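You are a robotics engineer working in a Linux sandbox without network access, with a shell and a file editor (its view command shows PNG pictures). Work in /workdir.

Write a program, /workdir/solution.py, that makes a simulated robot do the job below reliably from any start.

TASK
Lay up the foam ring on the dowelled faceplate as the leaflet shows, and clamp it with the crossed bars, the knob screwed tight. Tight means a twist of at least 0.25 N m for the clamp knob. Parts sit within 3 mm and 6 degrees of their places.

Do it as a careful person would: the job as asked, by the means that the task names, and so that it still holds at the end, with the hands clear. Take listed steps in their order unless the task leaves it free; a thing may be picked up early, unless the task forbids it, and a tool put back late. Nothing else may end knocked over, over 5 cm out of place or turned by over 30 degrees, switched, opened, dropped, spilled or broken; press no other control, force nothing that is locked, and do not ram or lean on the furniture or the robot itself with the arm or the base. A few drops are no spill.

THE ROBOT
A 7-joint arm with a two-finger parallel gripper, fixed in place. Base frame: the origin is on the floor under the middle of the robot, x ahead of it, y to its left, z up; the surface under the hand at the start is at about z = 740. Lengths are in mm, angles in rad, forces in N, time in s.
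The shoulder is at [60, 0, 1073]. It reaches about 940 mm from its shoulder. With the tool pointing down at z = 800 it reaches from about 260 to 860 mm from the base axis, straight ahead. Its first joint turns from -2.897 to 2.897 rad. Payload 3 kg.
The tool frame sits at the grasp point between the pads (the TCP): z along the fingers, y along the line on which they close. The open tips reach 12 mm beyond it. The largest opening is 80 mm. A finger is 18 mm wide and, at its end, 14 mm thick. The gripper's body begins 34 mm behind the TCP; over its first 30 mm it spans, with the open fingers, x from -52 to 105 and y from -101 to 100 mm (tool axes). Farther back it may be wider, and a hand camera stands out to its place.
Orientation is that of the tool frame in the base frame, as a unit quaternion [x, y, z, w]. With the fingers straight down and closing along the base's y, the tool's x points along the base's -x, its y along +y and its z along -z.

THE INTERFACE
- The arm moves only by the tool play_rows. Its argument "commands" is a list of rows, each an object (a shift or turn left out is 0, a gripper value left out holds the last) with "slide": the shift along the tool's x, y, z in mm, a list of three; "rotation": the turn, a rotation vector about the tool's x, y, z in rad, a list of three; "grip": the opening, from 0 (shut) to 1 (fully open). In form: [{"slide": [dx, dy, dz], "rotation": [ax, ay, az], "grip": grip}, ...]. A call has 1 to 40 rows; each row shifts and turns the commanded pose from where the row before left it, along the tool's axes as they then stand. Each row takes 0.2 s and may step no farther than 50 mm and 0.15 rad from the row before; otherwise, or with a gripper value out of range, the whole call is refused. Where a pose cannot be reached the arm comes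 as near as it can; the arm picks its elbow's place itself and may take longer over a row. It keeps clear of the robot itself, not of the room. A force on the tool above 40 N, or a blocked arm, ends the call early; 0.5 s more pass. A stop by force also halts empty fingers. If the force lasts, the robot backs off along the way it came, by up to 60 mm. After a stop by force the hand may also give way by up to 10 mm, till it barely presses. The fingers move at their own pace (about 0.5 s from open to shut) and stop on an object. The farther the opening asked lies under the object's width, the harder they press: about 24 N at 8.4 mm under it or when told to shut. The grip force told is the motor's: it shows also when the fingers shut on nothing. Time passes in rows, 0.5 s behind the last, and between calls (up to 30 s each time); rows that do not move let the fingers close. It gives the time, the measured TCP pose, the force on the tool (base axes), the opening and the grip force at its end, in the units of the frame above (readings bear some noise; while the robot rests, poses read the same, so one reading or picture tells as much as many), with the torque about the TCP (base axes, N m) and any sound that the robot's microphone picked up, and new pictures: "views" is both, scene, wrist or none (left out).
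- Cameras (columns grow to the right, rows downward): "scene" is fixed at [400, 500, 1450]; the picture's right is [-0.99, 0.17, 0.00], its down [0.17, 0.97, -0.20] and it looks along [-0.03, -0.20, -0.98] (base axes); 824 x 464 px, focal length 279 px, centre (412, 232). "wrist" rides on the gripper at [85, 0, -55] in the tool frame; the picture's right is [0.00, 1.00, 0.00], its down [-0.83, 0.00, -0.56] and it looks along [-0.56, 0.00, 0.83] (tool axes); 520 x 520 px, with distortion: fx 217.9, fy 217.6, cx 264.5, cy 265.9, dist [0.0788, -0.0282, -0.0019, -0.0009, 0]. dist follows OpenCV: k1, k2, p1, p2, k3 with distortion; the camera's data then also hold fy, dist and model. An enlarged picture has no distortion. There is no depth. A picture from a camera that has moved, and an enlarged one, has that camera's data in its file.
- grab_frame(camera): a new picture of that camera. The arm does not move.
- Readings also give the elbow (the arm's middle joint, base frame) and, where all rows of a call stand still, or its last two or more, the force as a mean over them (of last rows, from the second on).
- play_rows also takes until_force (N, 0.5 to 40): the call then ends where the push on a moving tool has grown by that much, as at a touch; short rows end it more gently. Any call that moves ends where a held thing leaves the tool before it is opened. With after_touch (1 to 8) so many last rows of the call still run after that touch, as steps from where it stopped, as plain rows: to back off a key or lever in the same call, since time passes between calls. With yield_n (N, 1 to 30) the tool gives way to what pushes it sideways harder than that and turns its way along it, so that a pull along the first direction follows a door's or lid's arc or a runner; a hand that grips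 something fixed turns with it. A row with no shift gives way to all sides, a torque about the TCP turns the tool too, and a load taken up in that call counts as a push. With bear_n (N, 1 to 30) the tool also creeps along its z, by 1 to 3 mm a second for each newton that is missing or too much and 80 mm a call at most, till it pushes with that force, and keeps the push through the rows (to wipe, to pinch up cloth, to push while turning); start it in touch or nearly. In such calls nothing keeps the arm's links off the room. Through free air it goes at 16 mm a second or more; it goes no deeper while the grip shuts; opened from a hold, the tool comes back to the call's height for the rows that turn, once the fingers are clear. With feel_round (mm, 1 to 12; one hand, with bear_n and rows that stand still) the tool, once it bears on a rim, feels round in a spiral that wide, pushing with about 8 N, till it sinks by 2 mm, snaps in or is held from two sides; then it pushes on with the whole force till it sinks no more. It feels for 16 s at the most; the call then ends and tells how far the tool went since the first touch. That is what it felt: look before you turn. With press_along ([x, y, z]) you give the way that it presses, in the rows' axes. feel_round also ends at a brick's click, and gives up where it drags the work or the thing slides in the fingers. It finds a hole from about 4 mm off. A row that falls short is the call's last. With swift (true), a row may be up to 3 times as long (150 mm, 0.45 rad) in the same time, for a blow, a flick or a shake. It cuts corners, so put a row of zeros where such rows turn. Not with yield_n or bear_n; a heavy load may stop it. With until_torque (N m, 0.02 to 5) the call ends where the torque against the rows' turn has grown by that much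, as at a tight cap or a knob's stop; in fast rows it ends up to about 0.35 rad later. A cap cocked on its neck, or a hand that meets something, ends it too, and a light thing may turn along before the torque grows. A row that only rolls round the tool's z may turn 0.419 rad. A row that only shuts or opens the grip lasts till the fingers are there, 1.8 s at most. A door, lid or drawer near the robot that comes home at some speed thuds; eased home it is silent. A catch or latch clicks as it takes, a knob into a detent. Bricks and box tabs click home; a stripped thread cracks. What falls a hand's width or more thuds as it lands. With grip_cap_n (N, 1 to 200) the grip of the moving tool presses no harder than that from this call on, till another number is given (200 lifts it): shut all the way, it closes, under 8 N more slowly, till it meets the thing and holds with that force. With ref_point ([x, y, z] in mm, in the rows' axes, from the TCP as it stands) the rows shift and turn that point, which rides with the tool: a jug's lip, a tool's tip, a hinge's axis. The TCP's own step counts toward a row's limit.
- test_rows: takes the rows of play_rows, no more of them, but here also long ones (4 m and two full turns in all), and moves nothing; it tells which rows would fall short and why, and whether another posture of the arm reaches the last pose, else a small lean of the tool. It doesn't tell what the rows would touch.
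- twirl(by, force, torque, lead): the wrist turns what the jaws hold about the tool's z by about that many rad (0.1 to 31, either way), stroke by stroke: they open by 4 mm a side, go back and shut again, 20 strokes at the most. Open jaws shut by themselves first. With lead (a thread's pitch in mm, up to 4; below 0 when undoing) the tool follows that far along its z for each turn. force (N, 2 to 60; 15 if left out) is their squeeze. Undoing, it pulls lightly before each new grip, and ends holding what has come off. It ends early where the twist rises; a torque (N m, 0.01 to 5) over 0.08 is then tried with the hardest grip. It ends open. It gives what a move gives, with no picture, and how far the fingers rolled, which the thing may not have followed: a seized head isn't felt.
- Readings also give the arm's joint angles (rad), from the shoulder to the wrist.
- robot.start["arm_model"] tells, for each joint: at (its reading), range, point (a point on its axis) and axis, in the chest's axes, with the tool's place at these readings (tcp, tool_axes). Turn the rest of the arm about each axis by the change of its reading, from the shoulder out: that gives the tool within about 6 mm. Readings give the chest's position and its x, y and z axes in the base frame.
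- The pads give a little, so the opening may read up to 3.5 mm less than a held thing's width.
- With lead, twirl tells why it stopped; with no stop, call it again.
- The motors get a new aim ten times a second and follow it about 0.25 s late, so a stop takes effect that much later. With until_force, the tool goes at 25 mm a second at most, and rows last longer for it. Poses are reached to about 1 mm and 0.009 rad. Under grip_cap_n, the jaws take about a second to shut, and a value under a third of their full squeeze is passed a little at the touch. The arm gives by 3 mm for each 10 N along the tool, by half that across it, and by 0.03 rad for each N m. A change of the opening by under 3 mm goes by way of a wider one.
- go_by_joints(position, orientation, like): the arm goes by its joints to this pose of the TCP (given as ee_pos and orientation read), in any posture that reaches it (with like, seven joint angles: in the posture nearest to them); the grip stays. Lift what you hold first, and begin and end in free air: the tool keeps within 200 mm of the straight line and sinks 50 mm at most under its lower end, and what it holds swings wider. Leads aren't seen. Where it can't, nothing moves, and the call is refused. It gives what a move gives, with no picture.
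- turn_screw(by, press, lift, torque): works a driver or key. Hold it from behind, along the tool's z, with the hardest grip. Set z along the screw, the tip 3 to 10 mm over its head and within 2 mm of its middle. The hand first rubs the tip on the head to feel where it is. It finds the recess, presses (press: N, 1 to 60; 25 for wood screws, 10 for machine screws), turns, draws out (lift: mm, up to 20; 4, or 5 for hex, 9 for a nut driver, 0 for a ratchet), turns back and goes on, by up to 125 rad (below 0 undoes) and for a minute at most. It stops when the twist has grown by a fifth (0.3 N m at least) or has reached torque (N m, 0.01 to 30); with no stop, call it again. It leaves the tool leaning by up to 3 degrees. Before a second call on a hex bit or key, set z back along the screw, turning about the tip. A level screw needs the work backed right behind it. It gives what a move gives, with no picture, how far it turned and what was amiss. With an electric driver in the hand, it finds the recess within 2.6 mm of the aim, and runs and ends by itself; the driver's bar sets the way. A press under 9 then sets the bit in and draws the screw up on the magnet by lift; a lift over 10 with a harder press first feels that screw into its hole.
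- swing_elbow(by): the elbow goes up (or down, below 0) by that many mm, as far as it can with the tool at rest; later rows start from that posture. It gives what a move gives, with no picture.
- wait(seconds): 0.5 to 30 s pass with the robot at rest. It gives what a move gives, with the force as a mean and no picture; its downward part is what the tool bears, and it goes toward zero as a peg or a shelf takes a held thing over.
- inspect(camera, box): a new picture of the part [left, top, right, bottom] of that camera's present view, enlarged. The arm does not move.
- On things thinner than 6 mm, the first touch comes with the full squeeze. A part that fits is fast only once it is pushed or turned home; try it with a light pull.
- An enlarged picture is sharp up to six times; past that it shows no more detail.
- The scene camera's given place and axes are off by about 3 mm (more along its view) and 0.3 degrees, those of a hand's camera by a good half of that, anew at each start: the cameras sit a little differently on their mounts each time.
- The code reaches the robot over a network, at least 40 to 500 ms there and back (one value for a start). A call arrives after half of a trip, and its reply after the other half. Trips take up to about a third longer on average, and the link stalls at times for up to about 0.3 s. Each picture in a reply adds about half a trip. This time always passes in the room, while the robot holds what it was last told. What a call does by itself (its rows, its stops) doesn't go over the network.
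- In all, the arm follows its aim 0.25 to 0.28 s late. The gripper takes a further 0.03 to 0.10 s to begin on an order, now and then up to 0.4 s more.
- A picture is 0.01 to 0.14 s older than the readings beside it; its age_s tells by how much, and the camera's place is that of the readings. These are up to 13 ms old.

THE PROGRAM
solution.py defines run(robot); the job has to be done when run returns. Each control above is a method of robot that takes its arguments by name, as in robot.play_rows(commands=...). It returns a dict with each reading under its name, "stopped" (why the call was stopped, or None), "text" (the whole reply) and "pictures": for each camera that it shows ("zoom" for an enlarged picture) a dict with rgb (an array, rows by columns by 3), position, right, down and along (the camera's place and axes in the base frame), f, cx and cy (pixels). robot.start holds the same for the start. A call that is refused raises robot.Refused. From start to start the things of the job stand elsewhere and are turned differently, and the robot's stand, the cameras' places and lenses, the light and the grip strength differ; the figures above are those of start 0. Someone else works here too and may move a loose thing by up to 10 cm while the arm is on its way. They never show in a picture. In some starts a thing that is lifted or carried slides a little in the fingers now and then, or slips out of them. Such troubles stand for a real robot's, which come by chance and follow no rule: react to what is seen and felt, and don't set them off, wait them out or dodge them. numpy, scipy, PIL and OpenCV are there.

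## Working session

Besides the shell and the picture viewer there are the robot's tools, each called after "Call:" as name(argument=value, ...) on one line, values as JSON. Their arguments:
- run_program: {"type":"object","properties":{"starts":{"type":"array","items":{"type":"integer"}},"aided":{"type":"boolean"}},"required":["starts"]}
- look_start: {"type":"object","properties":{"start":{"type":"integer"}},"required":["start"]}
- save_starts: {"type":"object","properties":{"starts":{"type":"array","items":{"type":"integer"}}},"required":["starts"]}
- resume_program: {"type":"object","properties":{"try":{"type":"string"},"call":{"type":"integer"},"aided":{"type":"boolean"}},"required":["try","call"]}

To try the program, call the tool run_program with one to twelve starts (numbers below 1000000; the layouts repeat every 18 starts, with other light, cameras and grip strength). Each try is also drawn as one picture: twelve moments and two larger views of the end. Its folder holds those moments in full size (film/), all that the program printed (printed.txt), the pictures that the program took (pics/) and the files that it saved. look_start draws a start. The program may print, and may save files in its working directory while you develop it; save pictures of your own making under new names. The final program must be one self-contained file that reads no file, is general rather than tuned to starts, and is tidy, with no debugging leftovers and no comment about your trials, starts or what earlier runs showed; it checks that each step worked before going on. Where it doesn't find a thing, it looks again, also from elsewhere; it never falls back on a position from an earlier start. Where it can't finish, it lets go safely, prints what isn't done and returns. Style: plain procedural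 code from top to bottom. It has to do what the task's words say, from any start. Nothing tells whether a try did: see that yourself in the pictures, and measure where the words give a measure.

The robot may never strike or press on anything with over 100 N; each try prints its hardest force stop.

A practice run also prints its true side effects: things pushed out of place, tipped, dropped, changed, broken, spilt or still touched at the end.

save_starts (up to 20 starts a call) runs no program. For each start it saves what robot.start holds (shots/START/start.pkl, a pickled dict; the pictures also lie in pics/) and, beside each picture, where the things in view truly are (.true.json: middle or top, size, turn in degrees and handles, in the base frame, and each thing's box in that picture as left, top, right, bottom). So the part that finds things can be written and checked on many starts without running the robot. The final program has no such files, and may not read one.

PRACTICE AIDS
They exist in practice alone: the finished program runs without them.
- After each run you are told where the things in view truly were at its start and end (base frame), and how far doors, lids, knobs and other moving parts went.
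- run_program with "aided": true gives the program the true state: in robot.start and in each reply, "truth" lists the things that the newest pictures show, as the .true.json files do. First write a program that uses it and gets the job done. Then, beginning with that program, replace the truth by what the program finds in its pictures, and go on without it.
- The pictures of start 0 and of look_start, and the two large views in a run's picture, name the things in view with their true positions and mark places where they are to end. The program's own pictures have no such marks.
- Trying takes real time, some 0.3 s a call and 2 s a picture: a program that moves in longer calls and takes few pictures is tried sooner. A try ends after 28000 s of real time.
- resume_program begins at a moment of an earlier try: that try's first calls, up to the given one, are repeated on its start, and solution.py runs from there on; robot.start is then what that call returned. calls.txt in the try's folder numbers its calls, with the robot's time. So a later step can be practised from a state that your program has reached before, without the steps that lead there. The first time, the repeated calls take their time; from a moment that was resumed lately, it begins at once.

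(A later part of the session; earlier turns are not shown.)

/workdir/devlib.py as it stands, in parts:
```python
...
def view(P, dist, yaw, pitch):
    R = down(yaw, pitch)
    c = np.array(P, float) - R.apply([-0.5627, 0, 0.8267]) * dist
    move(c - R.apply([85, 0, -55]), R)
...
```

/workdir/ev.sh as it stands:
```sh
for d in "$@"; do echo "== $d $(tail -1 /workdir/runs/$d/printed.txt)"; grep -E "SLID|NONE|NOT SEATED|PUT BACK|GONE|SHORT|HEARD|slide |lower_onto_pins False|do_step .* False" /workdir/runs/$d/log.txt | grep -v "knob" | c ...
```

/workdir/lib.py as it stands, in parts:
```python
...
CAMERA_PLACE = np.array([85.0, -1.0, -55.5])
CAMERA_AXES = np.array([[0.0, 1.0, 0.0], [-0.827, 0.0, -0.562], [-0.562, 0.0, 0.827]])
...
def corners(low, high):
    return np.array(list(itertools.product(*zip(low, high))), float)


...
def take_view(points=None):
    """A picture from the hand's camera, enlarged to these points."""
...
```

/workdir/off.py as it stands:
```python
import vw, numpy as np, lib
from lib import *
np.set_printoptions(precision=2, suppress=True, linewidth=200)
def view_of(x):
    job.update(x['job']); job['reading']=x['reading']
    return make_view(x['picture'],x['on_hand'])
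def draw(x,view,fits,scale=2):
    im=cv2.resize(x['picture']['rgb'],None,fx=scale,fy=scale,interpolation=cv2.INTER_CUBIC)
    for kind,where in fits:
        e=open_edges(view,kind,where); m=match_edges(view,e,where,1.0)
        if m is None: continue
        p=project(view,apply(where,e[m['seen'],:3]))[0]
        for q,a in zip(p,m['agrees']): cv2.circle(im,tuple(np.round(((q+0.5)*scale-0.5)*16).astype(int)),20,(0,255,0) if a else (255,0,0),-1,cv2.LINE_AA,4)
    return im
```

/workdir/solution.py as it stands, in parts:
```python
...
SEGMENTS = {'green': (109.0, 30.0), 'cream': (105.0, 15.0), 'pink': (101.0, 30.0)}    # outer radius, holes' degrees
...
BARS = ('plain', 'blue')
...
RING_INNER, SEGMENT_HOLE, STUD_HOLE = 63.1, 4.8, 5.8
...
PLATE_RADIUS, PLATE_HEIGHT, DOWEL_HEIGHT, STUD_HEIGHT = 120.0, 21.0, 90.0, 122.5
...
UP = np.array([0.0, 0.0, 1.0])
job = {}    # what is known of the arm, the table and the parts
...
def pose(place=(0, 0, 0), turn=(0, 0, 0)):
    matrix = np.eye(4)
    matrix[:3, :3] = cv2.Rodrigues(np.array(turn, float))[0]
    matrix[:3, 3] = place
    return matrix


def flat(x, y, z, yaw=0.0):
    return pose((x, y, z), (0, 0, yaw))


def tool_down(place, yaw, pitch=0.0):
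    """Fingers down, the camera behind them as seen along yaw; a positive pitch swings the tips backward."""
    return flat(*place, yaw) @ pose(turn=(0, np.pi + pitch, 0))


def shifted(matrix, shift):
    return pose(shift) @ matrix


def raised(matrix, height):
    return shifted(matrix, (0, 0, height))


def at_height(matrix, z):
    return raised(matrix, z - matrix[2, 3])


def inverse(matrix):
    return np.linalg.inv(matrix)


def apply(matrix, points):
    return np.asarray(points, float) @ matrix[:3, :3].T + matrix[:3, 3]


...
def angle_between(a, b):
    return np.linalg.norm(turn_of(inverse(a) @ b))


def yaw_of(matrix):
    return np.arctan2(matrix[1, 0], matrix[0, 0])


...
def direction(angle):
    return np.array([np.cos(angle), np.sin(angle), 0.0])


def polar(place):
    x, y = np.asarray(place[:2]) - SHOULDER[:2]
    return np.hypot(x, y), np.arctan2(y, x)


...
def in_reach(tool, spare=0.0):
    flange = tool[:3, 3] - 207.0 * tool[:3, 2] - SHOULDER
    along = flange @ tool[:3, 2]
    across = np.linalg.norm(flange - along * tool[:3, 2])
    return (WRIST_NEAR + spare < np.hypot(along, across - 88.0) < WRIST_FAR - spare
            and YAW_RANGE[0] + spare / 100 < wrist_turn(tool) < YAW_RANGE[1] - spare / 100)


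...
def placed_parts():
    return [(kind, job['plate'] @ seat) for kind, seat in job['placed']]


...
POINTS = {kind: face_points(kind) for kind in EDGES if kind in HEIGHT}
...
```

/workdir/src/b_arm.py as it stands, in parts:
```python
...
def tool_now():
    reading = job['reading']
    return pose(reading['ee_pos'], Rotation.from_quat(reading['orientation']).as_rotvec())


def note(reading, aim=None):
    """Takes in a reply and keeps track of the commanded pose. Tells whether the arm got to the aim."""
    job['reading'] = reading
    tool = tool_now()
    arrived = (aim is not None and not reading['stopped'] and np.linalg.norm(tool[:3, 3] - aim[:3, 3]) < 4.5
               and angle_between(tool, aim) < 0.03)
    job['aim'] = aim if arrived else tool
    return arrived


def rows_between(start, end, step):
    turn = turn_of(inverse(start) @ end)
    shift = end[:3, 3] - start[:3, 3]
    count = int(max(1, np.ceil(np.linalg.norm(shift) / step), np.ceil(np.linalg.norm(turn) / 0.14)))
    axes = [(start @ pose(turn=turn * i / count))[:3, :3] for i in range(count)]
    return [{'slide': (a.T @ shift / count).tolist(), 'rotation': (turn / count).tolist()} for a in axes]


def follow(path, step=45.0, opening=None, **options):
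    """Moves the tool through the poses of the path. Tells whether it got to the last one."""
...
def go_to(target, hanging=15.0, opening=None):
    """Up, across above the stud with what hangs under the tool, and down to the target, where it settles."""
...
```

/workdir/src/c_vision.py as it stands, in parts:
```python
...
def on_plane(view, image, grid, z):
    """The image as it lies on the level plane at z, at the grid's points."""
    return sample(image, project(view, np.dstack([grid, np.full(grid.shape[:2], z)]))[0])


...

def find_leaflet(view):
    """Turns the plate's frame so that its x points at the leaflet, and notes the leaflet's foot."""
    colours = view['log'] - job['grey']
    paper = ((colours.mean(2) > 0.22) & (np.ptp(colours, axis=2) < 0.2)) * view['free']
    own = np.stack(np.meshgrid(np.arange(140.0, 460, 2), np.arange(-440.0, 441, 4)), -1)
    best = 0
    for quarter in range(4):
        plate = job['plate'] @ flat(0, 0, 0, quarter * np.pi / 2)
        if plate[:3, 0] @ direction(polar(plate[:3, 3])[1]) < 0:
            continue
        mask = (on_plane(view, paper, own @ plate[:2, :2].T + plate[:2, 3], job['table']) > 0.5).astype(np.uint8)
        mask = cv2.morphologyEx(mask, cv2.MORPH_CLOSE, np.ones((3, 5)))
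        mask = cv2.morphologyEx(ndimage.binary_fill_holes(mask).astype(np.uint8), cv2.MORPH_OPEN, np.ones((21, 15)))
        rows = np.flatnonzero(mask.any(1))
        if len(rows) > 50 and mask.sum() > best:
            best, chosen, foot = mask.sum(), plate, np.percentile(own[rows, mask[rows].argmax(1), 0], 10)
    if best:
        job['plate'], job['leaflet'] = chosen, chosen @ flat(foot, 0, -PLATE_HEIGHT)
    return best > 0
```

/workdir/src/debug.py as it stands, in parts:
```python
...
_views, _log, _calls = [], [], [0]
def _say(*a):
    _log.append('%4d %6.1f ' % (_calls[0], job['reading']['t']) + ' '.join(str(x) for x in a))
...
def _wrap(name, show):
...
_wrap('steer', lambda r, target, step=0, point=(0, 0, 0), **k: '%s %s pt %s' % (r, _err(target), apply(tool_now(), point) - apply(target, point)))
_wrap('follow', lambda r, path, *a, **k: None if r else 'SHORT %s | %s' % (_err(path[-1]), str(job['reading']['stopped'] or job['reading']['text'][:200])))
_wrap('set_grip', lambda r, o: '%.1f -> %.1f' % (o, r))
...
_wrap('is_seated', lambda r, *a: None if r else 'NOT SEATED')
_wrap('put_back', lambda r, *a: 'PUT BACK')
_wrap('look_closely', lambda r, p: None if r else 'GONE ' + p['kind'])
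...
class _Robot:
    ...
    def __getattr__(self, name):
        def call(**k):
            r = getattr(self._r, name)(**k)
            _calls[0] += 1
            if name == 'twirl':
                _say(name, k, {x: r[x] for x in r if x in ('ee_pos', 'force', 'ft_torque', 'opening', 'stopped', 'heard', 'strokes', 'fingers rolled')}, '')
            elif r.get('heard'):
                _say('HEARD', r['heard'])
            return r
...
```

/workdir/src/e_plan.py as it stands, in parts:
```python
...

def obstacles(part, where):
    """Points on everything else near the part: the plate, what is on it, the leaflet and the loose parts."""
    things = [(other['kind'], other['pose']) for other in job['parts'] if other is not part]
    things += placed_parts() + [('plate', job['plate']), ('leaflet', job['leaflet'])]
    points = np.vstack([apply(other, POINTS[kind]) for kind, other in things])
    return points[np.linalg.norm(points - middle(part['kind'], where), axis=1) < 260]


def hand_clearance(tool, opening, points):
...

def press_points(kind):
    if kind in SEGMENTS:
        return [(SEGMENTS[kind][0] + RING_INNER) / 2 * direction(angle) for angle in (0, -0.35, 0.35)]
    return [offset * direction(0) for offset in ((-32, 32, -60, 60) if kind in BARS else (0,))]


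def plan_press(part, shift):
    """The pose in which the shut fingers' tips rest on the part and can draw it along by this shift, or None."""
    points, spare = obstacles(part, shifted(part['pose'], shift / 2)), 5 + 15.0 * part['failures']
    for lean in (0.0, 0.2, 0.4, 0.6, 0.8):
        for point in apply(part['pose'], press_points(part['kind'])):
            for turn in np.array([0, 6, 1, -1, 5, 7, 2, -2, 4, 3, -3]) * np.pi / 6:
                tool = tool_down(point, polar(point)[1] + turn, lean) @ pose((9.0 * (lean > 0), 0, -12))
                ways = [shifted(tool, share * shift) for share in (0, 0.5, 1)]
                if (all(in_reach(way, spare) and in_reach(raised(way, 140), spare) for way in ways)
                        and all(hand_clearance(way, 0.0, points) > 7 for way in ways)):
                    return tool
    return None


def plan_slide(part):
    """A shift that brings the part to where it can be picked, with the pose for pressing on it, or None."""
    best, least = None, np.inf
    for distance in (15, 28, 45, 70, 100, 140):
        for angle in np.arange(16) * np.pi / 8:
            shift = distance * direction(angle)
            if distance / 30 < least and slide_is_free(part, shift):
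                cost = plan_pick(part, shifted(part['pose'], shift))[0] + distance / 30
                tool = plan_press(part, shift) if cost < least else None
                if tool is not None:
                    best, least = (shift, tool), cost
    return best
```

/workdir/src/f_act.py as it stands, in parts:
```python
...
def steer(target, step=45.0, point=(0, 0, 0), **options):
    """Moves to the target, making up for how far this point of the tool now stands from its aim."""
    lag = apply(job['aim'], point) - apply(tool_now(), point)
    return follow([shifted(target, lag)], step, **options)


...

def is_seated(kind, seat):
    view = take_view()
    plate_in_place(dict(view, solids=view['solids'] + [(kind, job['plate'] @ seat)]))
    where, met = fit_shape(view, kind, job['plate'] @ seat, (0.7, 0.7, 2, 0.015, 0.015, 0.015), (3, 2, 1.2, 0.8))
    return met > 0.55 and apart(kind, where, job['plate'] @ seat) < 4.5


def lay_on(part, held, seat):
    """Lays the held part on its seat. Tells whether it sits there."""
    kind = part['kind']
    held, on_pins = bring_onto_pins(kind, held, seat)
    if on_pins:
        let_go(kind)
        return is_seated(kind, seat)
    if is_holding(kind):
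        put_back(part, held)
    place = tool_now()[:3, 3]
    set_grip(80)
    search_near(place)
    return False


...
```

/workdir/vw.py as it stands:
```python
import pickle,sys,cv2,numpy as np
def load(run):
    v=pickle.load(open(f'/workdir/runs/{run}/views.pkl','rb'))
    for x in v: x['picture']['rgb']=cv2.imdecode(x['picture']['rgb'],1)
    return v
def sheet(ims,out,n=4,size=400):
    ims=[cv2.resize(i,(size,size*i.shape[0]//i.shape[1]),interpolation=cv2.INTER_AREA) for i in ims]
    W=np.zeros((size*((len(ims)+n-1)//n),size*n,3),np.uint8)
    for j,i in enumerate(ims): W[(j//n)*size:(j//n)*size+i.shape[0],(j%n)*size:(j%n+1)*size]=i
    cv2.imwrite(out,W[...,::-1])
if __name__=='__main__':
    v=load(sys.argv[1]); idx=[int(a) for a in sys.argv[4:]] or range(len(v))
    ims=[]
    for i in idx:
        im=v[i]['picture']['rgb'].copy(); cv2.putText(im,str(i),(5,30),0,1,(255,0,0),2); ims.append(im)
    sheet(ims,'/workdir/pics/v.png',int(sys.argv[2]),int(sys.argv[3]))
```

View /workdir/pics/v.png

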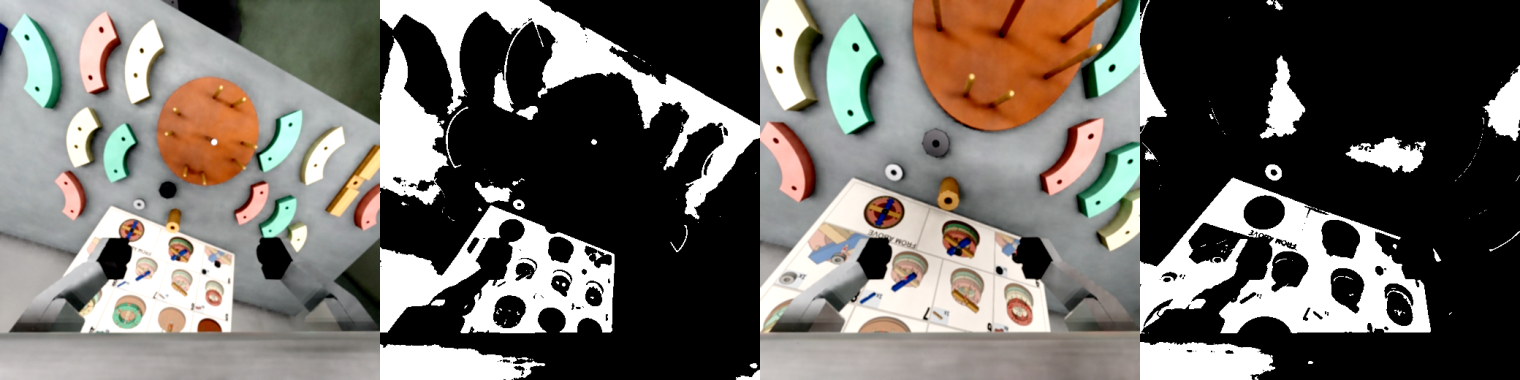

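```bash
cd /workdir; python3 - <<'E'
s=open('src/c_vision.py').read()
a=s.index('def find_leaflet')
s=s[:a]+'''def find_leaflet(view):
    """Finds the leaflet's foot, a long straight step up to white, and turns the plate's frame to point its x there."""
    own = np.stack(np.meshgrid(np.arange(210.0, 420, 2), np.arange(-300.0, 301, 4)), -1)
    best = 45.0
    for quarter, skew in itertools.product(range(4), np.linspace(-0.08, 0.08, 9)):
        plate = job['plate'] @ flat(0, 0, 0, quarter * np.pi / 2)
        grid = own @ (plate @ flat(0, 0, 0, skew))[:2, :2].T + plate[:2, 3]
        colours = on_plane(view, view['log'], grid, job['table']) - job['grey']
        free, light = on_plane(view, view['free'], grid, job['table']), colours.mean(2)
        white = (np.ptp(colours, axis=2) < 0.2) & (light > 0.1)
        score = (np.clip((light[:, 5:] - light[:, :-5]) / 0.15, 0, 1) * white[:, 5:] * free[:, 5:] * free[:, :-5]).sum(0)
        if plate[:3, 0] @ direction(polar(plate[:3, 3])[1]) > 0 and score.max() > best:
            best, chosen, foot = score.max(), plate, flat(0, 0, 0, skew) @ flat(own[0, score.argmax() + 2, 0], 0, -PLATE_HEIGHT)
    if best > 45:
        job['plate'], job['leaflet'] = chosen, chosen @ foot
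    return best


'''
open('src/c_vision.py','w').write(s)
s=open('src/b_arm.py').read()
a=s.index('def note'); b=s.index('def rows_between')
s=s[:a]+'''def is_at(aim):
    return np.linalg.norm(tool_now()[:3, 3] - aim[:3, 3]) < 3.5 and angle_between(tool_now(), aim) < 0.03


def note(reading, aim=None):
    """Takes in a reply and keeps track of the commanded pose. Tells whether the arm got to the aim."""
    job['reading'] = reading
    expected = aim is not None and not reading['stopped']
    if expected and not is_at(aim):
        job['reading'] = job['robot'].wait(seconds=1.5)
    arrived = expected and is_at(aim)
    job['aim'] = aim if arrived else tool_now()
    return arrived


'''+s[b:]
open('src/b_arm.py','w').write(s)
s=open('src/e_plan.py').read()
a=s.index('def press_points'); b=s.index('def plan_slide')
s=s[:a]+'''def press_points(kind):
    if kind in SEGMENTS:
        return [(SEGMENTS[kind][0] + RING_INNER) / 2 * direction(angle) for angle in (0, -0.35, 0.35)]
    return [offset * direction(0) for offset in ((-32, 32, -60, 60) if kind in BARS else (0,))]


def plan_press(spots, shift, points, spare=5.0, room=7.0):
    """A pose in which the shut fingers' tips rest on one of the spots and can go on by this shift, or None."""
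    for lean, spot, turn in itertools.product((0.0, 0.2, 0.4, 0.6, 0.8), spots, (0, 6, 1, -1, 5, 7, 2, -2, 4, 3, -3)):
        tool = tool_down(spot, polar(spot)[1] + turn * np.pi / 6, lean) @ pose((9.0 * (lean > 0), 0, -12))
        ways = [shifted(tool, share * shift) for share in (0, 0.5, 1)]
        if (all(in_reach(way, spare) and in_reach(raised(way, 140), spare) for way in ways)
                and all(hand_clearance(way, 0.0, points) > room for way in ways)):
            return tool
    return None


'''+s[b:]
s=s.replace('''                tool = plan_press(part, shift) if cost < least else None
''','''                points = obstacles(part, shifted(part['pose'], shift / 2))
                spots = apply(part['pose'], press_points(part['kind']))
                tool = plan_press(spots, shift, points, 5 + 15.0 * part['failures']) if cost < least else None
''')
open('src/e_plan.py','w').write(s)
s=open('src/f_act.py').read()
s=s.replace('''def is_seated''','''def press_home(kind, seat, side):
    """Works a segment that hangs on its neighbour down, with the shut fingers feeling round on it."""
    radius = SEGMENTS[kind][0] - 12
    spots = apply(job['plate'] @ seat, [radius * direction(side * angle) for angle in (0.25, 0.12, 0.0)])
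    points = np.vstack([apply(where, POINTS[other]) for other, where in placed_parts() + [('plate', job['plate'])]])
    tool = plan_press(spots + 4 * UP, 35 * UP, points, room=3.0)
    if tool is None or not go_to(raised(tool, 65), opening=0):
        return
    if not steer(raised(tool, -6), 1.5, until_force=2.5):
        down = (-tool[2, :3]).tolist()
        note(job['robot'].play_rows(commands=[{}] * 3, bear_n=8, feel_round=3, press_along=down))
    follow([at_height(tool, job['plate'][2, 3] + 165)] * 3)


def is_seated''')
open('src/f_act.py','w').write(s)
s=open('src/debug.py').read()
s=s.replace("            if name == 'twirl':","            if 'feel_round' in k:\n                _say('FEEL', repr(r['text']))\n            if name == 'wait':\n                _say('WAIT', job['reading']['ee_pos'], r['ee_pos'], job['reading']['joint angles'], r['joint angles'])\n            if name == 'twirl':")
s=s.replace("job['reading']['text'][:200]","job['reading']['text'].split(chr(10))[-1]")
open('src/debug.py','w').write(s)
E
cat > resumev.py <<'E'
import sys,pickle,os,vw
os.system('sh /workdir/mk.sh')
x=vw.load(sys.argv[1])[int(sys.argv[2])]
st=(x['call'],x['fits'],x['job'])
s=open('/workdir/solution.py').read()
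s+='''
def _run(robot):
    _calls[0], fits, state = _pickle.loads(%r)
    job.update(state, robot=robot)
    for p in job['parts']: p['view'] = None
    job['reading'] = robot.start if 'ee_pos' in robot.start else robot.wait(seconds=0.5)
'''%pickle.dumps(st)+''.join('    '+l+'\n' for l in sys.stdin.read().splitlines())
open('/workdir/solution.py','w').write(s); print('resume at call',st[0])
E
cat > snip1.py <<'E'
kind, guess = fits[-1][:2]
seat = inverse(job['plate']) @ guess
for side in (1, -1, 0):
    press_home(kind, seat, side)
    if is_seated(kind, seat): break
E
python3 resumev.py 013_start1 25 < snip1.py; python3 - <<'E'
from off import *
for r in ['013_start%d'%i for i in range(6)]+['012_start14','010_start7']:
    V=vw.load(r); x=[x for x in V if x.get('by','look_over')=='look_over' and x['picture']['f']<260 and x['on_hand']][0]; x['job'].setdefault('placed',[]); v=view_of(x); job['leaflet']=None; b=find_leaflet(v); d=inverse(job['plate'])@job['leaflet']; print(r,b,d[:3,3],np.degrees(yaw_of(d)),np.degrees(yaw_of(job['plate'])))
E
```

```text
resume at call 122
013_start0 95.0 [302.   0. -21.] 1.4240741987511169e-18 -0.037638821461032396
013_start1 85.0 [280.  -0. -21.] -3.687485207729637e-15 45.0437874269938
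013_start2 108.5538 [293.94  -5.88 -21.  ] -1.145915590261651 -44.96531637929462
013_start3 108.0 [291.77 -11.68 -21.  ] -2.291831180523294 -0.015471345446184734
013_start4 108.41935 [295.94  -5.92 -21.  ] -1.1459155902616467 0.015037545348542389
013_start5 100.14425 [293.76 -11.76 -21.  ] -2.291831180523293 0.0023024572687178196
012_start14 108.0 [283.09 -22.7  -21.  ] -4.583662361046586 -0.06036199961746021
010_start7 109.0 [291.77  11.68 -21.  ] 2.2918311805232934 -0.05491205608556285
```

Call:
resume_program(try="013_start1", call=122)

```text
start 1: the program ran to its end; ended at 302 s after 19 calls; force stops 0; side effects: none; picture: runs/014_start1/film.png
truly, at the start (base frame, mm): green foam segment middle [172.0, 521.0, 752.0], turned 57.0 degrees; green foam segment middle [265.0, 745.0, 752.0], turned 41.0 degrees; green foam segment middle [573.0, 154.0, 752.0], turned -138.0 degrees; green foam segment middle [581.0, 401.0, 752.0], turned -136.0 degrees; cream foam segment middle [120.0, 608.0, 752.0], turned 44.0 degrees; cream foam segment middle [148.0, 790.0, 752.0], turned -112.0 degrees; cream foam segment middle [445.0, 279.0, 752.0], turned -144.0 degrees; cream foam segment middle [684.0, 342.0, 752.0], turned 74.0 degrees; pink foam segment middle [27.0, 639.0, 752.0], turned 50.0 degrees; pink foam segment middle [323.0, 658.0, 752.0], turned 48.0 degrees; pink foam segment middle [495.0, 198.0, 752.0], turned -135.0 degrees; pink foam segment middle [797.0, 113.0, 752.0], turned 43.0 degrees; centre prop middle [494.0, 632.0, 777.0], turned 64.0 degrees; plain clamp bar middle [-75.0, 762.0, 750.0], turned -71.0 degrees; blue clamp bar middle [682.0, 152.0, 750.0], turned 45.0 degrees; thick washer middle [449.0,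 581.0, 745.0], turned -96.0 degrees
truly, at the end (base frame, mm): green foam segment middle [360.0, 368.0, 774.0], turned -180.0 degrees; green foam segment middle [284.0, 446.0, 775.0], turned 90.0 degrees; green foam segment middle [438.0, 446.0, 774.0], turned -90.0 degrees; green foam segment middle [361.0, 522.0, 795.0], turned 0.0 degrees; cream foam segment middle [120.0, 608.0, 752.0], turned 44.0 degrees; cream foam segment middle [148.0, 790.0, 752.0], turned -112.0 degrees; cream foam segment middle [445.0, 279.0, 752.0], turned -144.0 degrees; cream foam segment middle [684.0, 342.0, 752.0], turned 74.0 degrees; pink foam segment middle [27.0, 639.0, 752.0], turned 50.0 degrees; pink foam segment middle [323.0, 658.0, 752.0], turned 48.0 degrees; pink foam segment middle [495.0, 198.0, 752.0], turned -135.0 degrees; pink foam segment middle [797.0, 113.0, 752.0], turned 43.0 degrees; centre prop middle [360.0, 445.0, 799.0], turned 155.0 degrees; plain clamp bar middle [-75.0, 762.0, 750.0], turned -71.0 degrees; blue clamp bar middle [682.0, 152.0, 750.0], turned 45.0 degrees; thick washer middle [449.0, 581.0, 745.0], turned -96.0 degrees
cpu 1 views 3 placed 4
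```

```bash
cd /workdir; cut -c1-700 runs/014_start1/log.txt; python3 vw.py 014_start1 3 500
```

```text
 125  225.6 follow SHORT z 823.7 err [-1.81 -0.68 24.84] rot [-0.12  3.71  5.35] F [0.1, 0.3, 0.1] | stopped in row 33: the force on the tool changed by as much as was asked; the commanded pose now lies on the row's line, as far along as the tool got
 125  225.6 steer False z 823.7 err [-0.75 -0.24 24.42] rot [-0.12  3.71  5.35] F [0.1, 0.3, 0.1] pt [-0.75 -0.24 24.42]
 126  225.6 FEEL "t: 236.8\nee_pos: [348.9, 530.0, 823.4]\norientation: [0.719, -0.666, 0.145, 0.136]\nforce: [3.7, -6.0, 11.6]\nmean force: [0.3, 0.44, 8.2]\nft_torque: [-0.07, 0.09, 0.06]\nopening: 0.2\ngrip_force: 21.0\njoint angles: [1.166, 0.691, -0.049, 1.682, -0.182, 1.126, -0.414]\nelbow: [171.5, 240.1, 1265.4]\njoints allow a turn about the tool's z of: [3.142, -3.491]\nthe tool went since the first touch: [1.0, -7.9, 0.0]\nchest position: [0.0, -0.2, 1073.0]\nchest axes: [[1.0, 0.0, 0.0], [0.0, 1.0, 0.0003], [0.0, -0.0003, 1.0]]"
 128  238.5 WAIT [345.5, 538.8, 922.5] [345.5, 538.8, 922.5] [1.162, 0.555, -0.031, 1.63, -0.166, 1.316, -0.4] [1.162, 0.555, -0.031, 1.63, -0.166, 1.316, -0.401]
 128  240.6 follow SHORT z 922.5 err [-3.05  0.76 -4.22] rot [ 5.77 -0.37 -1.02] F [0.1, -0.3, -0.1] | chest axes: [[1.0, 0.0, 0.0], [0.0, 1.0, 0.0], [0.0, 0.0, 1.0]]
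 129  240.6 VIEW 0 is_seated
 129  240.6   fit plate_in_place plate met 0.78 [ 0.27 -0.08  0.  ] [ 0.    0.   -0.02] at [360.36 445.49 761.72]
 129  240.6   fit is_seated green met 0.32 [-0.59  0.62 -2.4 ] [ 0.1  -0.2   0.24] at [359.44 523.94 784.32]
 129  240.6 is_seated NOT SEATED
 131  250.8 follow SHORT z 822.2 err [-0.32  0.39 22.44] rot [-5.89  2.22  2.38] F [-0.2, -0.1, 1.1] | stopped in row 33: the force on the tool changed by as much as was asked; the commanded pose now lies on the row's line, as far along as the tool got
 131  250.8 steer False z 822.2 err [ 0.14 -0.26 22.92] rot [-5.89  2.22  2.38] F [-0.2, -0.1, 1.1] pt [ 0.14 -0.26 22.92]
 132  250.8 FEEL "t: 268.0\nee_pos: [371.5, 535.9, 821.6]\norientation: [0.709, -0.675, 0.146, 0.14]\nforce: [0.2, -4.7, 8.2]\nmean force: [0.51, -0.9, 7.92]\nft_torque: [-0.04, 0.09, 0.05]\nopening: 0.2\ngrip_force: 20.9\njoint angles: [1.124, 0.744, -0.033, 1.592, -0.19, 1.171, -0.415]\nelbow: [180.8, 250.1, 1248.0]\njoints allow a turn about the tool's z of: [2.967, -3.491]\nthe tool went since the first touch: [-0.4, -1.9, -0.3]\nchest position: [-0.1, -0.1, 1073.0]\nchest axes: [[1.0, 0.0, 0.0001], [0.0, 1.0, 0.0002], [-0.0001, -0.0002, 1.0]]"
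 134  269.7 VIEW 1 is_seated
 134  269.7   fit plate_in_place plate met 0.79 [ 0.27 -0.04  0.  ] [0.   0.   0.03] at [360.34 445.53 761.72]
 134  269.7   fit is_seated green met 0.36 [-0.87 -0.41  0.06] [ 0.3   1.67 -0.6 ] at [360.46 523.66 786.78]
 134  269.7 is_seated NOT SEATED
 136  271.7 WAIT [360.8, 539.2, 866.8] [360.8, 539.2, 866.9] [1.121, 0.658, -0.007, 1.611, -0.192, 1.236, -0.391] [1.121, 0.658, -0.007, 1.611, -0.192, 1.234, -0.391]
 137  280.9 follow SHORT z 822.7 err [ 0.68  1.61 20.04] rot [-0.05 -0.75 13.6 ] F [0.3, -1.0, 1.0] | stopped in row 32: the force on the tool changed by as much as was asked; the commanded pose now lies on the row's line, as far along as the tool got
 137  280.9 steer False z 822.7 err [-0.01  1.15 23.42] rot [-0.05 -0.75 13.6 ] F [0.3, -1.0, 1.0] pt [-0.01  1.15 23.42]
 138  280.9 FEEL "t: 298.1\nee_pos: [362.8, 535.1, 822.4]\norientation: [0.713, -0.674, 0.143, 0.133]\nforce: [5.1, 3.9, 6.8]\nmean force: [0.37, -0.42, 7.88]\nft_torque: [0.08, -0.01, -0.03]\nopening: 0.2\ngrip_force: 20.8\njoint angles: [1.091, 0.717, 0.019, 1.635, -0.227, 1.141, -0.387]\nelbow: [183.3, 242.2, 1260.4]\njoints allow a turn about the tool's z of: [2.967, -3.491]\nthe tool went since the first touch: [2.7, -4.8, -0.1]\nchest position: [0.0, 0.1, 1073.0]\nchest axes: [[1.0, 0.0, 0.0], [0.0, 1.0, 0.0], [0.0, 0.0, 1.0]]"
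 140  299.8 WAIT [357.5, 538.3, 922.6] [357.5, 538.4, 922.4] [1.087, 0.581, 0.037, 1.585, -0.195, 1.353, -0.372] [1.087, 0.581, 0.037, 1.585, -0.195, 1.353, -0.372]
 140  301.9 follow SHORT z 922.4 err [-2.61 -0.35 -4.32] rot [ -7.3    2.99 -17.47] F [0.6, 0.1, -0.8] | chest axes: [[1.0, 0.0, 0.0], [0.0, 1.0, 0.0], [0.0, 0.0, 1.0]]
 141  301.9 VIEW 2 is_seated
 141  301.9   fit plate_in_place plate met 0.78 [0.35 0.14 0.  ] [ 0.  0. -0.] at [360.26 445.71 761.72]
 141  301.9   fit is_seated green met 0.42 [-1.45  0.04  5.19] [-0.47  0.88 -0.26] at [360.01 523.08 791.91]
 141  301.9 is_seated NOT SEATED
```

View /workdir/pics/v.png

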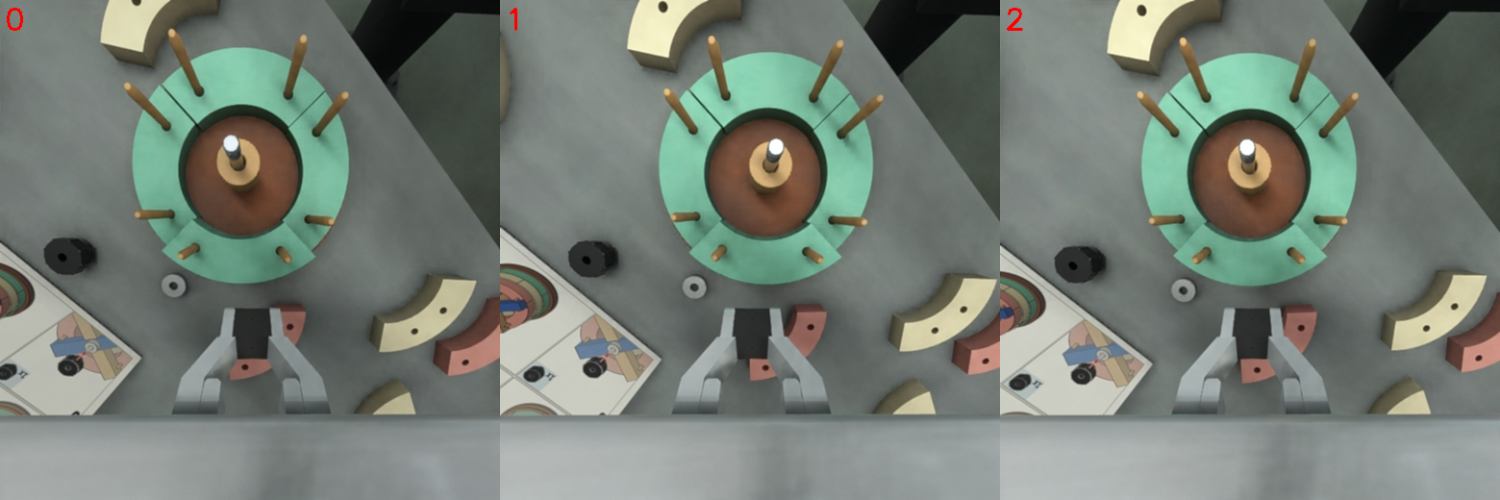

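```bash
cd /workdir; cat > snip2.py <<'E'
kind, guess = fits[-1][:2]
seat = inverse(job['plate']) @ guess
out = guess[:3, 0]
points = np.vstack([apply(where, POINTS[other]) for other, where in placed_parts() + [('plate', job['plate'])]])
def rep(n):
    print(n, tool_now()[:3, 3] - tool[:3, 3], job['reading']['force'])
tool = plan_press(apply(guess, [97 * direction(0.0)]), 35 * UP, points, room=3.0)
go_to(raised(tool, 45), opening=0)
steer(raised(tool, -6), 1.5, until_force=2.5); rep('touch')
for i in range(5):
    job['reading'] = robot.play_rows(commands=[{'slide': (-2.0 * tool[2, :3]).tolist()}, {}, {}]); rep('push')
E
python3 resumev.py 013_start1 25 < snip2.py
```

```text
resume at call 122
```

Call:
resume_program(try="013_start1", call=122)

```text
start 1: the program ran to its end; ended at 229 s after 8 calls; force stops 0; side effects: blank green3 is still touched; picture: runs/015_start1/film.png
truly, at the start (base frame, mm): green foam segment middle [172.0, 521.0, 752.0], turned 57.0 degrees; green foam segment middle [265.0, 745.0, 752.0], turned 41.0 degrees; green foam segment middle [573.0, 154.0, 752.0], turned -138.0 degrees; green foam segment middle [581.0, 401.0, 752.0], turned -136.0 degrees; cream foam segment middle [120.0, 608.0, 752.0], turned 44.0 degrees; cream foam segment middle [148.0, 790.0, 752.0], turned -112.0 degrees; cream foam segment middle [445.0, 279.0, 752.0], turned -144.0 degrees; cream foam segment middle [684.0, 342.0, 752.0], turned 74.0 degrees; pink foam segment middle [27.0, 639.0, 752.0], turned 50.0 degrees; pink foam segment middle [323.0, 658.0, 752.0], turned 48.0 degrees; pink foam segment middle [495.0, 198.0, 752.0], turned -135.0 degrees; pink foam segment middle [797.0, 113.0, 752.0], turned 43.0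 degrees; centre prop middle [494.0, 632.0, 777.0], turned 64.0 degrees; plain clamp bar middle [-75.0, 762.0, 750.0], turned -71.0 degrees; blue clamp bar middle [682.0, 152.0, 750.0], turned 45.0 degrees; thick washer middle [449.0, 581.0, 745.0], turned -96.0 degrees
truly, at the end (base frame, mm): green foam segment middle [360.0, 368.0, 774.0], turned -180.0 degrees; green foam segment middle [284.0, 446.0, 775.0], turned 90.0 degrees; green foam segment middle [438.0, 446.0, 774.0], turned -90.0 degrees; green foam segment middle [361.0, 522.0, 795.0], turned 0.0 degrees; cream foam segment middle [120.0, 608.0, 752.0], turned 44.0 degrees; cream foam segment middle [148.0, 790.0, 752.0], turned -112.0 degrees; cream foam segment middle [445.0, 279.0, 752.0], turned -144.0 degrees; cream foam segment middle [684.0, 342.0, 752.0], turned 74.0 degrees; pink foam segment middle [27.0, 639.0, 752.0], turned 50.0 degrees; pink foam segment middle [323.0, 658.0, 752.0], turned 48.0 degrees; pink foam segment middle [495.0, 198.0, 752.0], turned -135.0 degrees; pink foam segment middle [797.0, 113.0, 752.0], turned 43.0 degrees; centre prop middle [360.0, 445.0, 799.0], turned 155.0 degrees; plain clamp bar middle [-75.0, 762.0, 750.0], turned -71.0 degrees; blue clamp bar middle [682.0, 152.0, 750.0], turned 45.0 degrees; thick washer middle [449.0, 581.0, 745.0], turned -96.0 degrees
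touch [-0.41  0.85 21.52] [-1.1, -0.5, 0.6]
push [-0.41  0.75 21.42] [0.4, 0.5, 3.0]
push [-0.51  0.85 21.12] [0.4, -0.5, 6.8]
push [-0.81  0.85 21.02] [-0.5, -0.6, 9.5]
push [-0.81  0.95 20.62] [0.5, -3.0, 14.4]
push [-0.51  0.95 20.12] [-2.4, -5.5, 19.2]
cpu 0 views 0 placed 4
```

```bash
cd /workdir; cat > snip3.py <<'E'
kind, guess = fits[-1][:2]
job['aim'] = tool_now()
for side in (1, -1):
    spot = apply(guess, 90 * direction(side * np.pi / 4))
    for yaw, pitch in ((yaw_of(guess) + side * np.pi / 4 + np.pi, -0.35), (yaw_of(guess) + side * np.pi / 4, 0.6)):
        tool = tool_down((0, 0, 0), yaw, pitch)
        tool = shifted(tool, spot - apply(tool, CAMERA_PLACE + np.array([0, -0.2, 1]) @ CAMERA_AXES * 190))
        print(in_reach(tool), tool[:3, 3])
        if in_reach(tool) and tool[2,3] > 850:
            go_to(tool, opening=80)
            take_view(spot + corners((-22, -22, -20), (22, 22, 20)))
E
python3 resumev.py 013_start1 25 < snip3.py
```

```text
resume at call 122
```

Call:
resume_program(try="013_start1", call=122)

```text
start 1: the program ran to its end; ended at 223 s after 6 calls; force stops 0; side effects: none; picture: runs/016_start1/film.png
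truly, at the start (base frame, mm): green foam segment middle [172.0, 521.0, 752.0], turned 57.0 degrees; green foam segment middle [265.0, 745.0, 752.0], turned 41.0 degrees; green foam segment middle [573.0, 154.0, 752.0], turned -138.0 degrees; green foam segment middle [581.0, 401.0, 752.0], turned -136.0 degrees; cream foam segment middle [120.0, 608.0, 752.0], turned 44.0 degrees; cream foam segment middle [148.0, 790.0, 752.0], turned -112.0 degrees; cream foam segment middle [445.0, 279.0, 752.0], turned -144.0 degrees; cream foam segment middle [684.0, 342.0, 752.0], turned 74.0 degrees; pink foam segment middle [27.0, 639.0, 752.0], turned 50.0 degrees; pink foam segment middle [323.0, 658.0, 752.0], turned 48.0 degrees; pink foam segment middle [495.0, 198.0, 752.0], turned -135.0 degrees; pink foam segment middle [797.0, 113.0, 752.0], turned 43.0 degrees; centre prop middle [494.0, 632.0, 777.0], turned 64.0 degrees; plain clamp bar middle [-75.0, 762.0, 750.0], turned -71.0 degrees; blue clamp bar middle [682.0, 152.0, 750.0], turned 45.0 degrees; thick washer middle [449.0, 581.0, 745.0], turned -96.0 degrees
truly, at the end (base frame, mm): green foam segment middle [360.0, 368.0, 774.0], turned -180.0 degrees; green foam segment middle [284.0, 446.0, 775.0], turned 90.0 degrees; green foam segment middle [438.0, 446.0, 774.0], turned -90.0 degrees; green foam segment middle [361.0, 522.0, 795.0], turned 0.0 degrees; cream foam segment middle [120.0, 608.0, 752.0], turned 44.0 degrees; cream foam segment middle [148.0, 790.0, 752.0], turned -112.0 degrees; cream foam segment middle [445.0, 279.0, 752.0], turned -144.0 degrees; cream foam segment middle [684.0, 342.0, 752.0], turned 74.0 degrees; pink foam segment middle [27.0, 639.0, 752.0], turned 50.0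 degrees; pink foam segment middle [323.0, 658.0, 752.0], turned 48.0 degrees; pink foam segment middle [495.0, 198.0, 752.0], turned -135.0 degrees; pink foam segment middle [797.0, 113.0, 752.0], turned 43.0 degrees; centre prop middle [360.0, 445.0, 799.0], turned 155.0 degrees; plain clamp bar middle [-75.0, 762.0, 750.0], turned -71.0 degrees; blue clamp bar middle [682.0, 152.0, 750.0], turned 45.0 degrees; thick washer middle [449.0, 581.0, 745.0], turned -96.0 degrees
False [273.7  533.06 905.56]
True [240.95 562.94 882.78]
True [447.81 531.77 905.56]
False [477.69 564.53 882.78]
cpu 0 views 2 placed 4
```

```bash
cd /workdir; python3 vw.py 016_start1 3 520
```

```text
(no output)
```

View /workdir/pics/v.png

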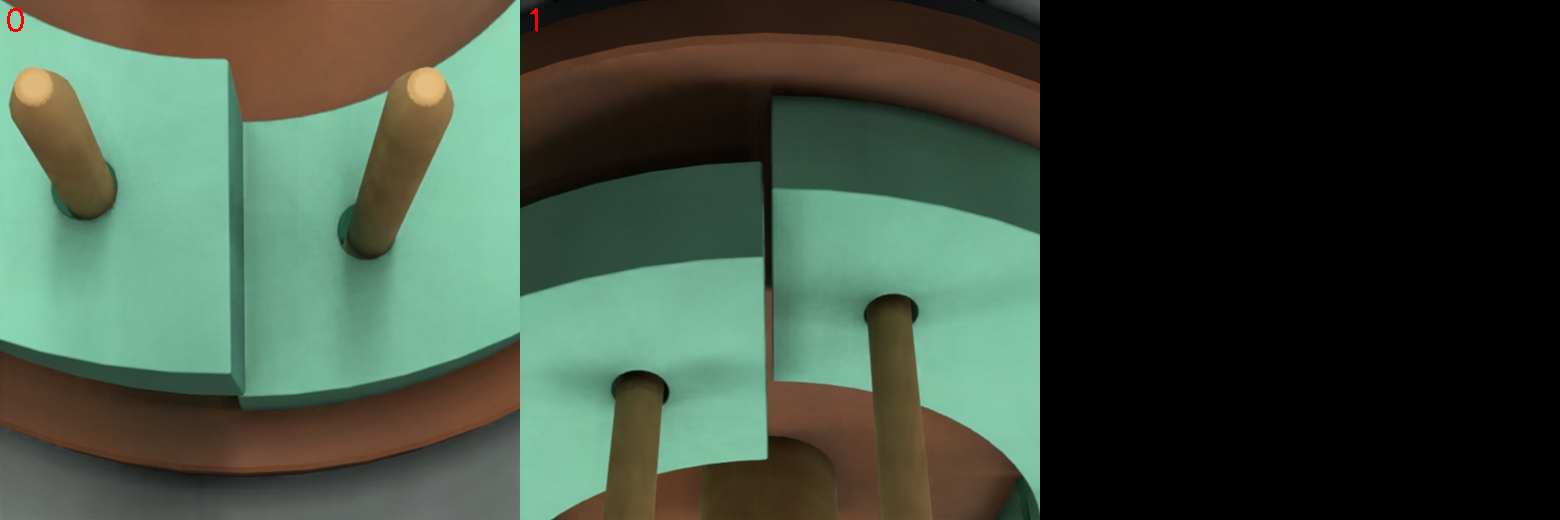

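```bash
cd /workdir; python3 - <<'E'
s=open('src/f_act.py').read()
a=s.index('def press_home'); b=s.index('def is_seated')
s=s[:a]+'''def ease_outward(kind, seat, height, depth):
    """Presses lightly on a segment, which may stand that high over its seat, and draws it outward on its dowels."""
    where = job['plate'] @ seat
    tool = plan_press(apply(where, [(SEGMENTS[kind][0] - 12, 0, 0)]), height * UP, stack_points(), room=3.0)
    if tool is None or not go_to(raised(tool, height + 12), opening=0):
        return
    steer(raised(tool, -4), 1.5, until_force=2.5)
    pressed = raised(job['aim'], -depth)
    follow([pressed, shifted(pressed, 4 * where[:3, 0]), raised(pressed, 8) @ pose()], 1.5)
    follow([at_height(tool, job['plate'][2, 3] + 165)] * 3)


def settle(kind, seat):
    """Frees a segment that hangs on a neighbour's edge or sticks on the way down. Tells whether it then sits."""
    neighbours = [other for name, other in job['placed'] if name == kind and angle_between(seat, other) < 2]
    for depth in (1.5, 2.5, 3.5):
        for other in neighbours:
            ease_outward(kind, other, 0, depth)
        ease_outward(kind, seat, 40, depth)
        if is_seated(kind, seat):
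            return True
    return False


'''+s[b:]
s=s.replace(", raised(pressed, 8) @ pose()]",", shifted(pressed, 4 * where[:3, 0] + 8 * UP)]")
s=s.replace('''    points = np.vstack([apply(where, POINTS[other]) for other, where in placed_parts() + [('plate', job['plate'])]])
    for height in np.arange''','''    points = stack_points()
    for height in np.arange''')
s=s.replace("        return is_seated(kind, seat)\n","        return is_seated(kind, seat) or kind in SEGMENTS and settle(kind, seat)\n")
open('src/f_act.py','w').write(s)
s=open('src/e_plan.py').read()
s=s.replace('''def obstacles''','''def stack_points():
    return np.vstack([apply(where, POINTS[kind]) for kind, where in placed_parts() + [('plate', job['plate'])]])


def obstacles''')
s=s.replace('''    things = [(other['kind'], other['pose']) for other in job['parts'] if other is not part]
    things += placed_parts() + [('plate', job['plate']), ('leaflet', job['leaflet'])]
    points = np.vstack([apply(other, POINTS[kind]) for kind, other in things])
''','''    points = [apply(other['pose'], POINTS[other['kind']]) for other in job['parts'] if other is not part]
    points = np.vstack(points + [stack_points(), apply(job['leaflet'], POINTS['leaflet'])])
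''')
open('src/e_plan.py','w').write(s)
s=open('src/debug.py').read()
s=s.replace("_wrap('put_back'","_wrap('settle', lambda r, *a: 'SETTLE %s' % r)\n_wrap('put_back'")
open('src/debug.py','w').write(s)
E
sed -i 's/SLID|/SLID|SETTLE|/' ev.sh
cat > snip1.py <<'E'
kind, guess = fits[-1][:2]
job['aim'] = tool_now()
print(settle(kind, inverse(job['plate']) @ guess))
print('\n'.join(l[:120] for l in _log if 'steer' in l or 'fit is' in l))
E
python3 resumev.py 013_start1 25 < snip1.py
```

```text
resume at call 122
```

Call:
resume_program(try="013_start1", call=122)

```text
start 1: the program ran to its end; ended at 253 s after 16 calls; force stops 0; side effects: none; picture: runs/017_start1/film.png
truly, at the start (base frame, mm): green foam segment middle [172.0, 521.0, 752.0], turned 57.0 degrees; green foam segment middle [265.0, 745.0, 752.0], turned 41.0 degrees; green foam segment middle [573.0, 154.0, 752.0], turned -138.0 degrees; green foam segment middle [581.0, 401.0, 752.0], turned -136.0 degrees; cream foam segment middle [120.0, 608.0, 752.0], turned 44.0 degrees; cream foam segment middle [148.0, 790.0, 752.0], turned -112.0 degrees; cream foam segment middle [445.0, 279.0, 752.0], turned -144.0 degrees; cream foam segment middle [684.0, 342.0, 752.0], turned 74.0 degrees; pink foam segment middle [27.0, 639.0, 752.0], turned 50.0 degrees; pink foam segment middle [323.0, 658.0, 752.0], turned 48.0 degrees; pink foam segment middle [495.0, 198.0, 752.0], turned -135.0 degrees; pink foam segment middle [797.0, 113.0, 752.0], turned 43.0 degrees; centre prop middle [494.0, 632.0, 777.0], turned 64.0 degrees; plain clamp bar middle [-75.0, 762.0, 750.0], turned -71.0 degrees; blue clamp bar middle [682.0, 152.0, 750.0], turned 45.0 degrees; thick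 washer middle [449.0, 581.0, 745.0], turned -96.0 degrees
truly, at the end (base frame, mm): green foam segment middle [360.0, 368.0, 774.0], turned -180.0 degrees; green foam segment middle [284.0, 446.0, 775.0], turned 90.0 degrees; green foam segment middle [438.0, 446.0, 774.0], turned -90.0 degrees; green foam segment middle [361.0, 522.0, 796.0], turned 0.0 degrees; cream foam segment middle [120.0, 608.0, 752.0], turned 44.0 degrees; cream foam segment middle [148.0, 790.0, 752.0], turned -112.0 degrees; cream foam segment middle [445.0, 279.0, 752.0], turned -144.0 degrees; cream foam segment middle [684.0, 342.0, 752.0], turned 74.0 degrees; pink foam segment middle [27.0, 639.0, 752.0], turned 50.0 degrees; pink foam segment middle [323.0, 658.0, 752.0], turned 48.0 degrees; pink foam segment middle [495.0, 198.0, 752.0], turned -135.0 degrees; pink foam segment middle [797.0, 113.0, 752.0], turned 43.0 degrees; centre prop middle [360.0, 445.0, 799.0], turned 155.0 degrees; plain clamp bar middle [-75.0, 762.0, 750.0], turned -71.0 degrees; blue clamp bar middle [682.0, 152.0, 750.0], turned 45.0 degrees; thick washer middle [449.0, 581.0, 745.0], turned -96.0 degrees
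False
 125  223.9 steer False z 822.8 err [-0.51  1.05 25.52] rot [-1.49  4.48  3.88] F [-1.3, -0.8, 0.6] pt [-0.51  1.05 25.5
 128  228.2   fit is_seated green met 0.47 [-1.62  0.12  5.2 ] [ 0.29  2.04 -0.22] at [359.94 522.91 791.92]
 130  235.6 steer False z 822.8 err [-0.41  0.35 25.52] rot [ 1.33 -0.51 -6.64] F [0.0, -0.3, -0.6] pt [-0.41  0.35 25.5
 133  240.1   fit is_seated green met 0.47 [-1.58  0.12  5.05] [-0.2   1.6  -0.06] at [359.94 522.95 791.77]
 135  247.6 steer False z 822.7 err [-0.21  0.45 25.42] rot [-1.46  1.15  1.67] F [-0.1, -1.3, 1.5] pt [-0.21  0.45 25.4
 138  252.3   fit is_seated green met 0.47 [-1.78  0.14  4.44] [-0.16  1.92 -0.16] at [359.92 522.75 791.16]
cpu 2 views 3 placed 4
```

```bash
cd /workdir; python3 resumev.py 013_start2 34 < snip1.py
```

```text
resume at call 189
```

Call:
resume_program(try="013_start2", call=189)

```text
start 2: the program ran to its end; ended at 321 s after 1 calls; force stops 0; side effects: none; picture: runs/018_start2/film.png
truly, at the start (base frame, mm): green foam segment middle [598.0, 43.0, 752.0], turned -47.0 degrees; green foam segment middle [800.0, -58.0, 752.0], turned -46.0 degrees; green foam segment middle [234.0, -383.0, 752.0], turned 134.0 degrees; green foam segment middle [454.0, -353.0, 752.0], turned 134.0 degrees; cream foam segment middle [655.0, 124.0, 752.0], turned -44.0 degrees; cream foam segment middle [846.0, 30.0, 752.0], turned 140.0 degrees; cream foam segment middle [340.0, -222.0, 752.0], turned 132.0 degrees; cream foam segment middle [397.0, -418.0, 752.0], turned 135.0 degrees; pink foam segment middle [884.0, 257.0, 752.0], turned 140.0 degrees; pink foam segment middle [729.0, -126.0, 752.0], turned -47.0 degrees; pink foam segment middle [277.0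, -288.0, 752.0], turned 136.0 degrees; pink foam segment middle [341.0, -621.0, 752.0], turned 19.0 degrees; centre prop middle [671.0, -287.0, 777.0], turned -141.0 degrees; plain clamp bar middle [842.0, 139.0, 750.0], turned -44.0 degrees; blue clamp bar middle [110.0, -474.0, 750.0], turned 95.0 degrees; thick washer middle [486.0, -531.0, 745.0], turned 17.0 degrees
truly, at the end (base frame, mm): green foam segment middle [516.0, -225.0, 774.0], turned 180.0 degrees; green foam segment middle [439.0, -148.0, 774.0], turned 90.0 degrees; green foam segment middle [593.0, -148.0, 774.0], turned -90.0 degrees; green foam segment middle [516.0, -71.0, 774.0], turned 0.0 degrees; cream foam segment middle [655.0, 124.0, 752.0], turned -44.0 degrees; cream foam segment middle [463.0, -96.0, 799.0], turned 45.0 degrees; cream foam segment middle [569.0, -201.0, 799.0], turned -135.0 degrees; cream foam segment middle [463.0, -201.0, 799.0], turned 135.0 degrees; pink foam segment middle [884.0, 257.0, 752.0], turned 140.0 degrees; pink foam segment middle [729.0, -126.0, 752.0], turned -47.0 degrees; pink foam segment middle [277.0, -288.0, 752.0], turned 136.0 degrees; pink foam segment middle [341.0, -621.0, 752.0], turned 19.0 degrees; centre prop middle [517.0, -148.0, 799.0], turned -94.0 degrees; plain clamp bar middle [842.0, 139.0, 750.0], turned -44.0 degrees; blue clamp bar middle [110.0, -474.0, 750.0], turned 95.0 degrees; thick washer middle [486.0, -531.0, 745.0], turned 17.0 degrees
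True
 190  320.5   fit is_seated cream met 0.93 [0.   0.18 0.17] [-0.66 -0.26 -0.02] at [ 462.03 -203.85  811.94]
cpu 1 views 1 placed 7
```

```bash
cd /workdir; python3 resumev.py 013_start3 19 < snip1.py
```

```text
resume at call 79
```

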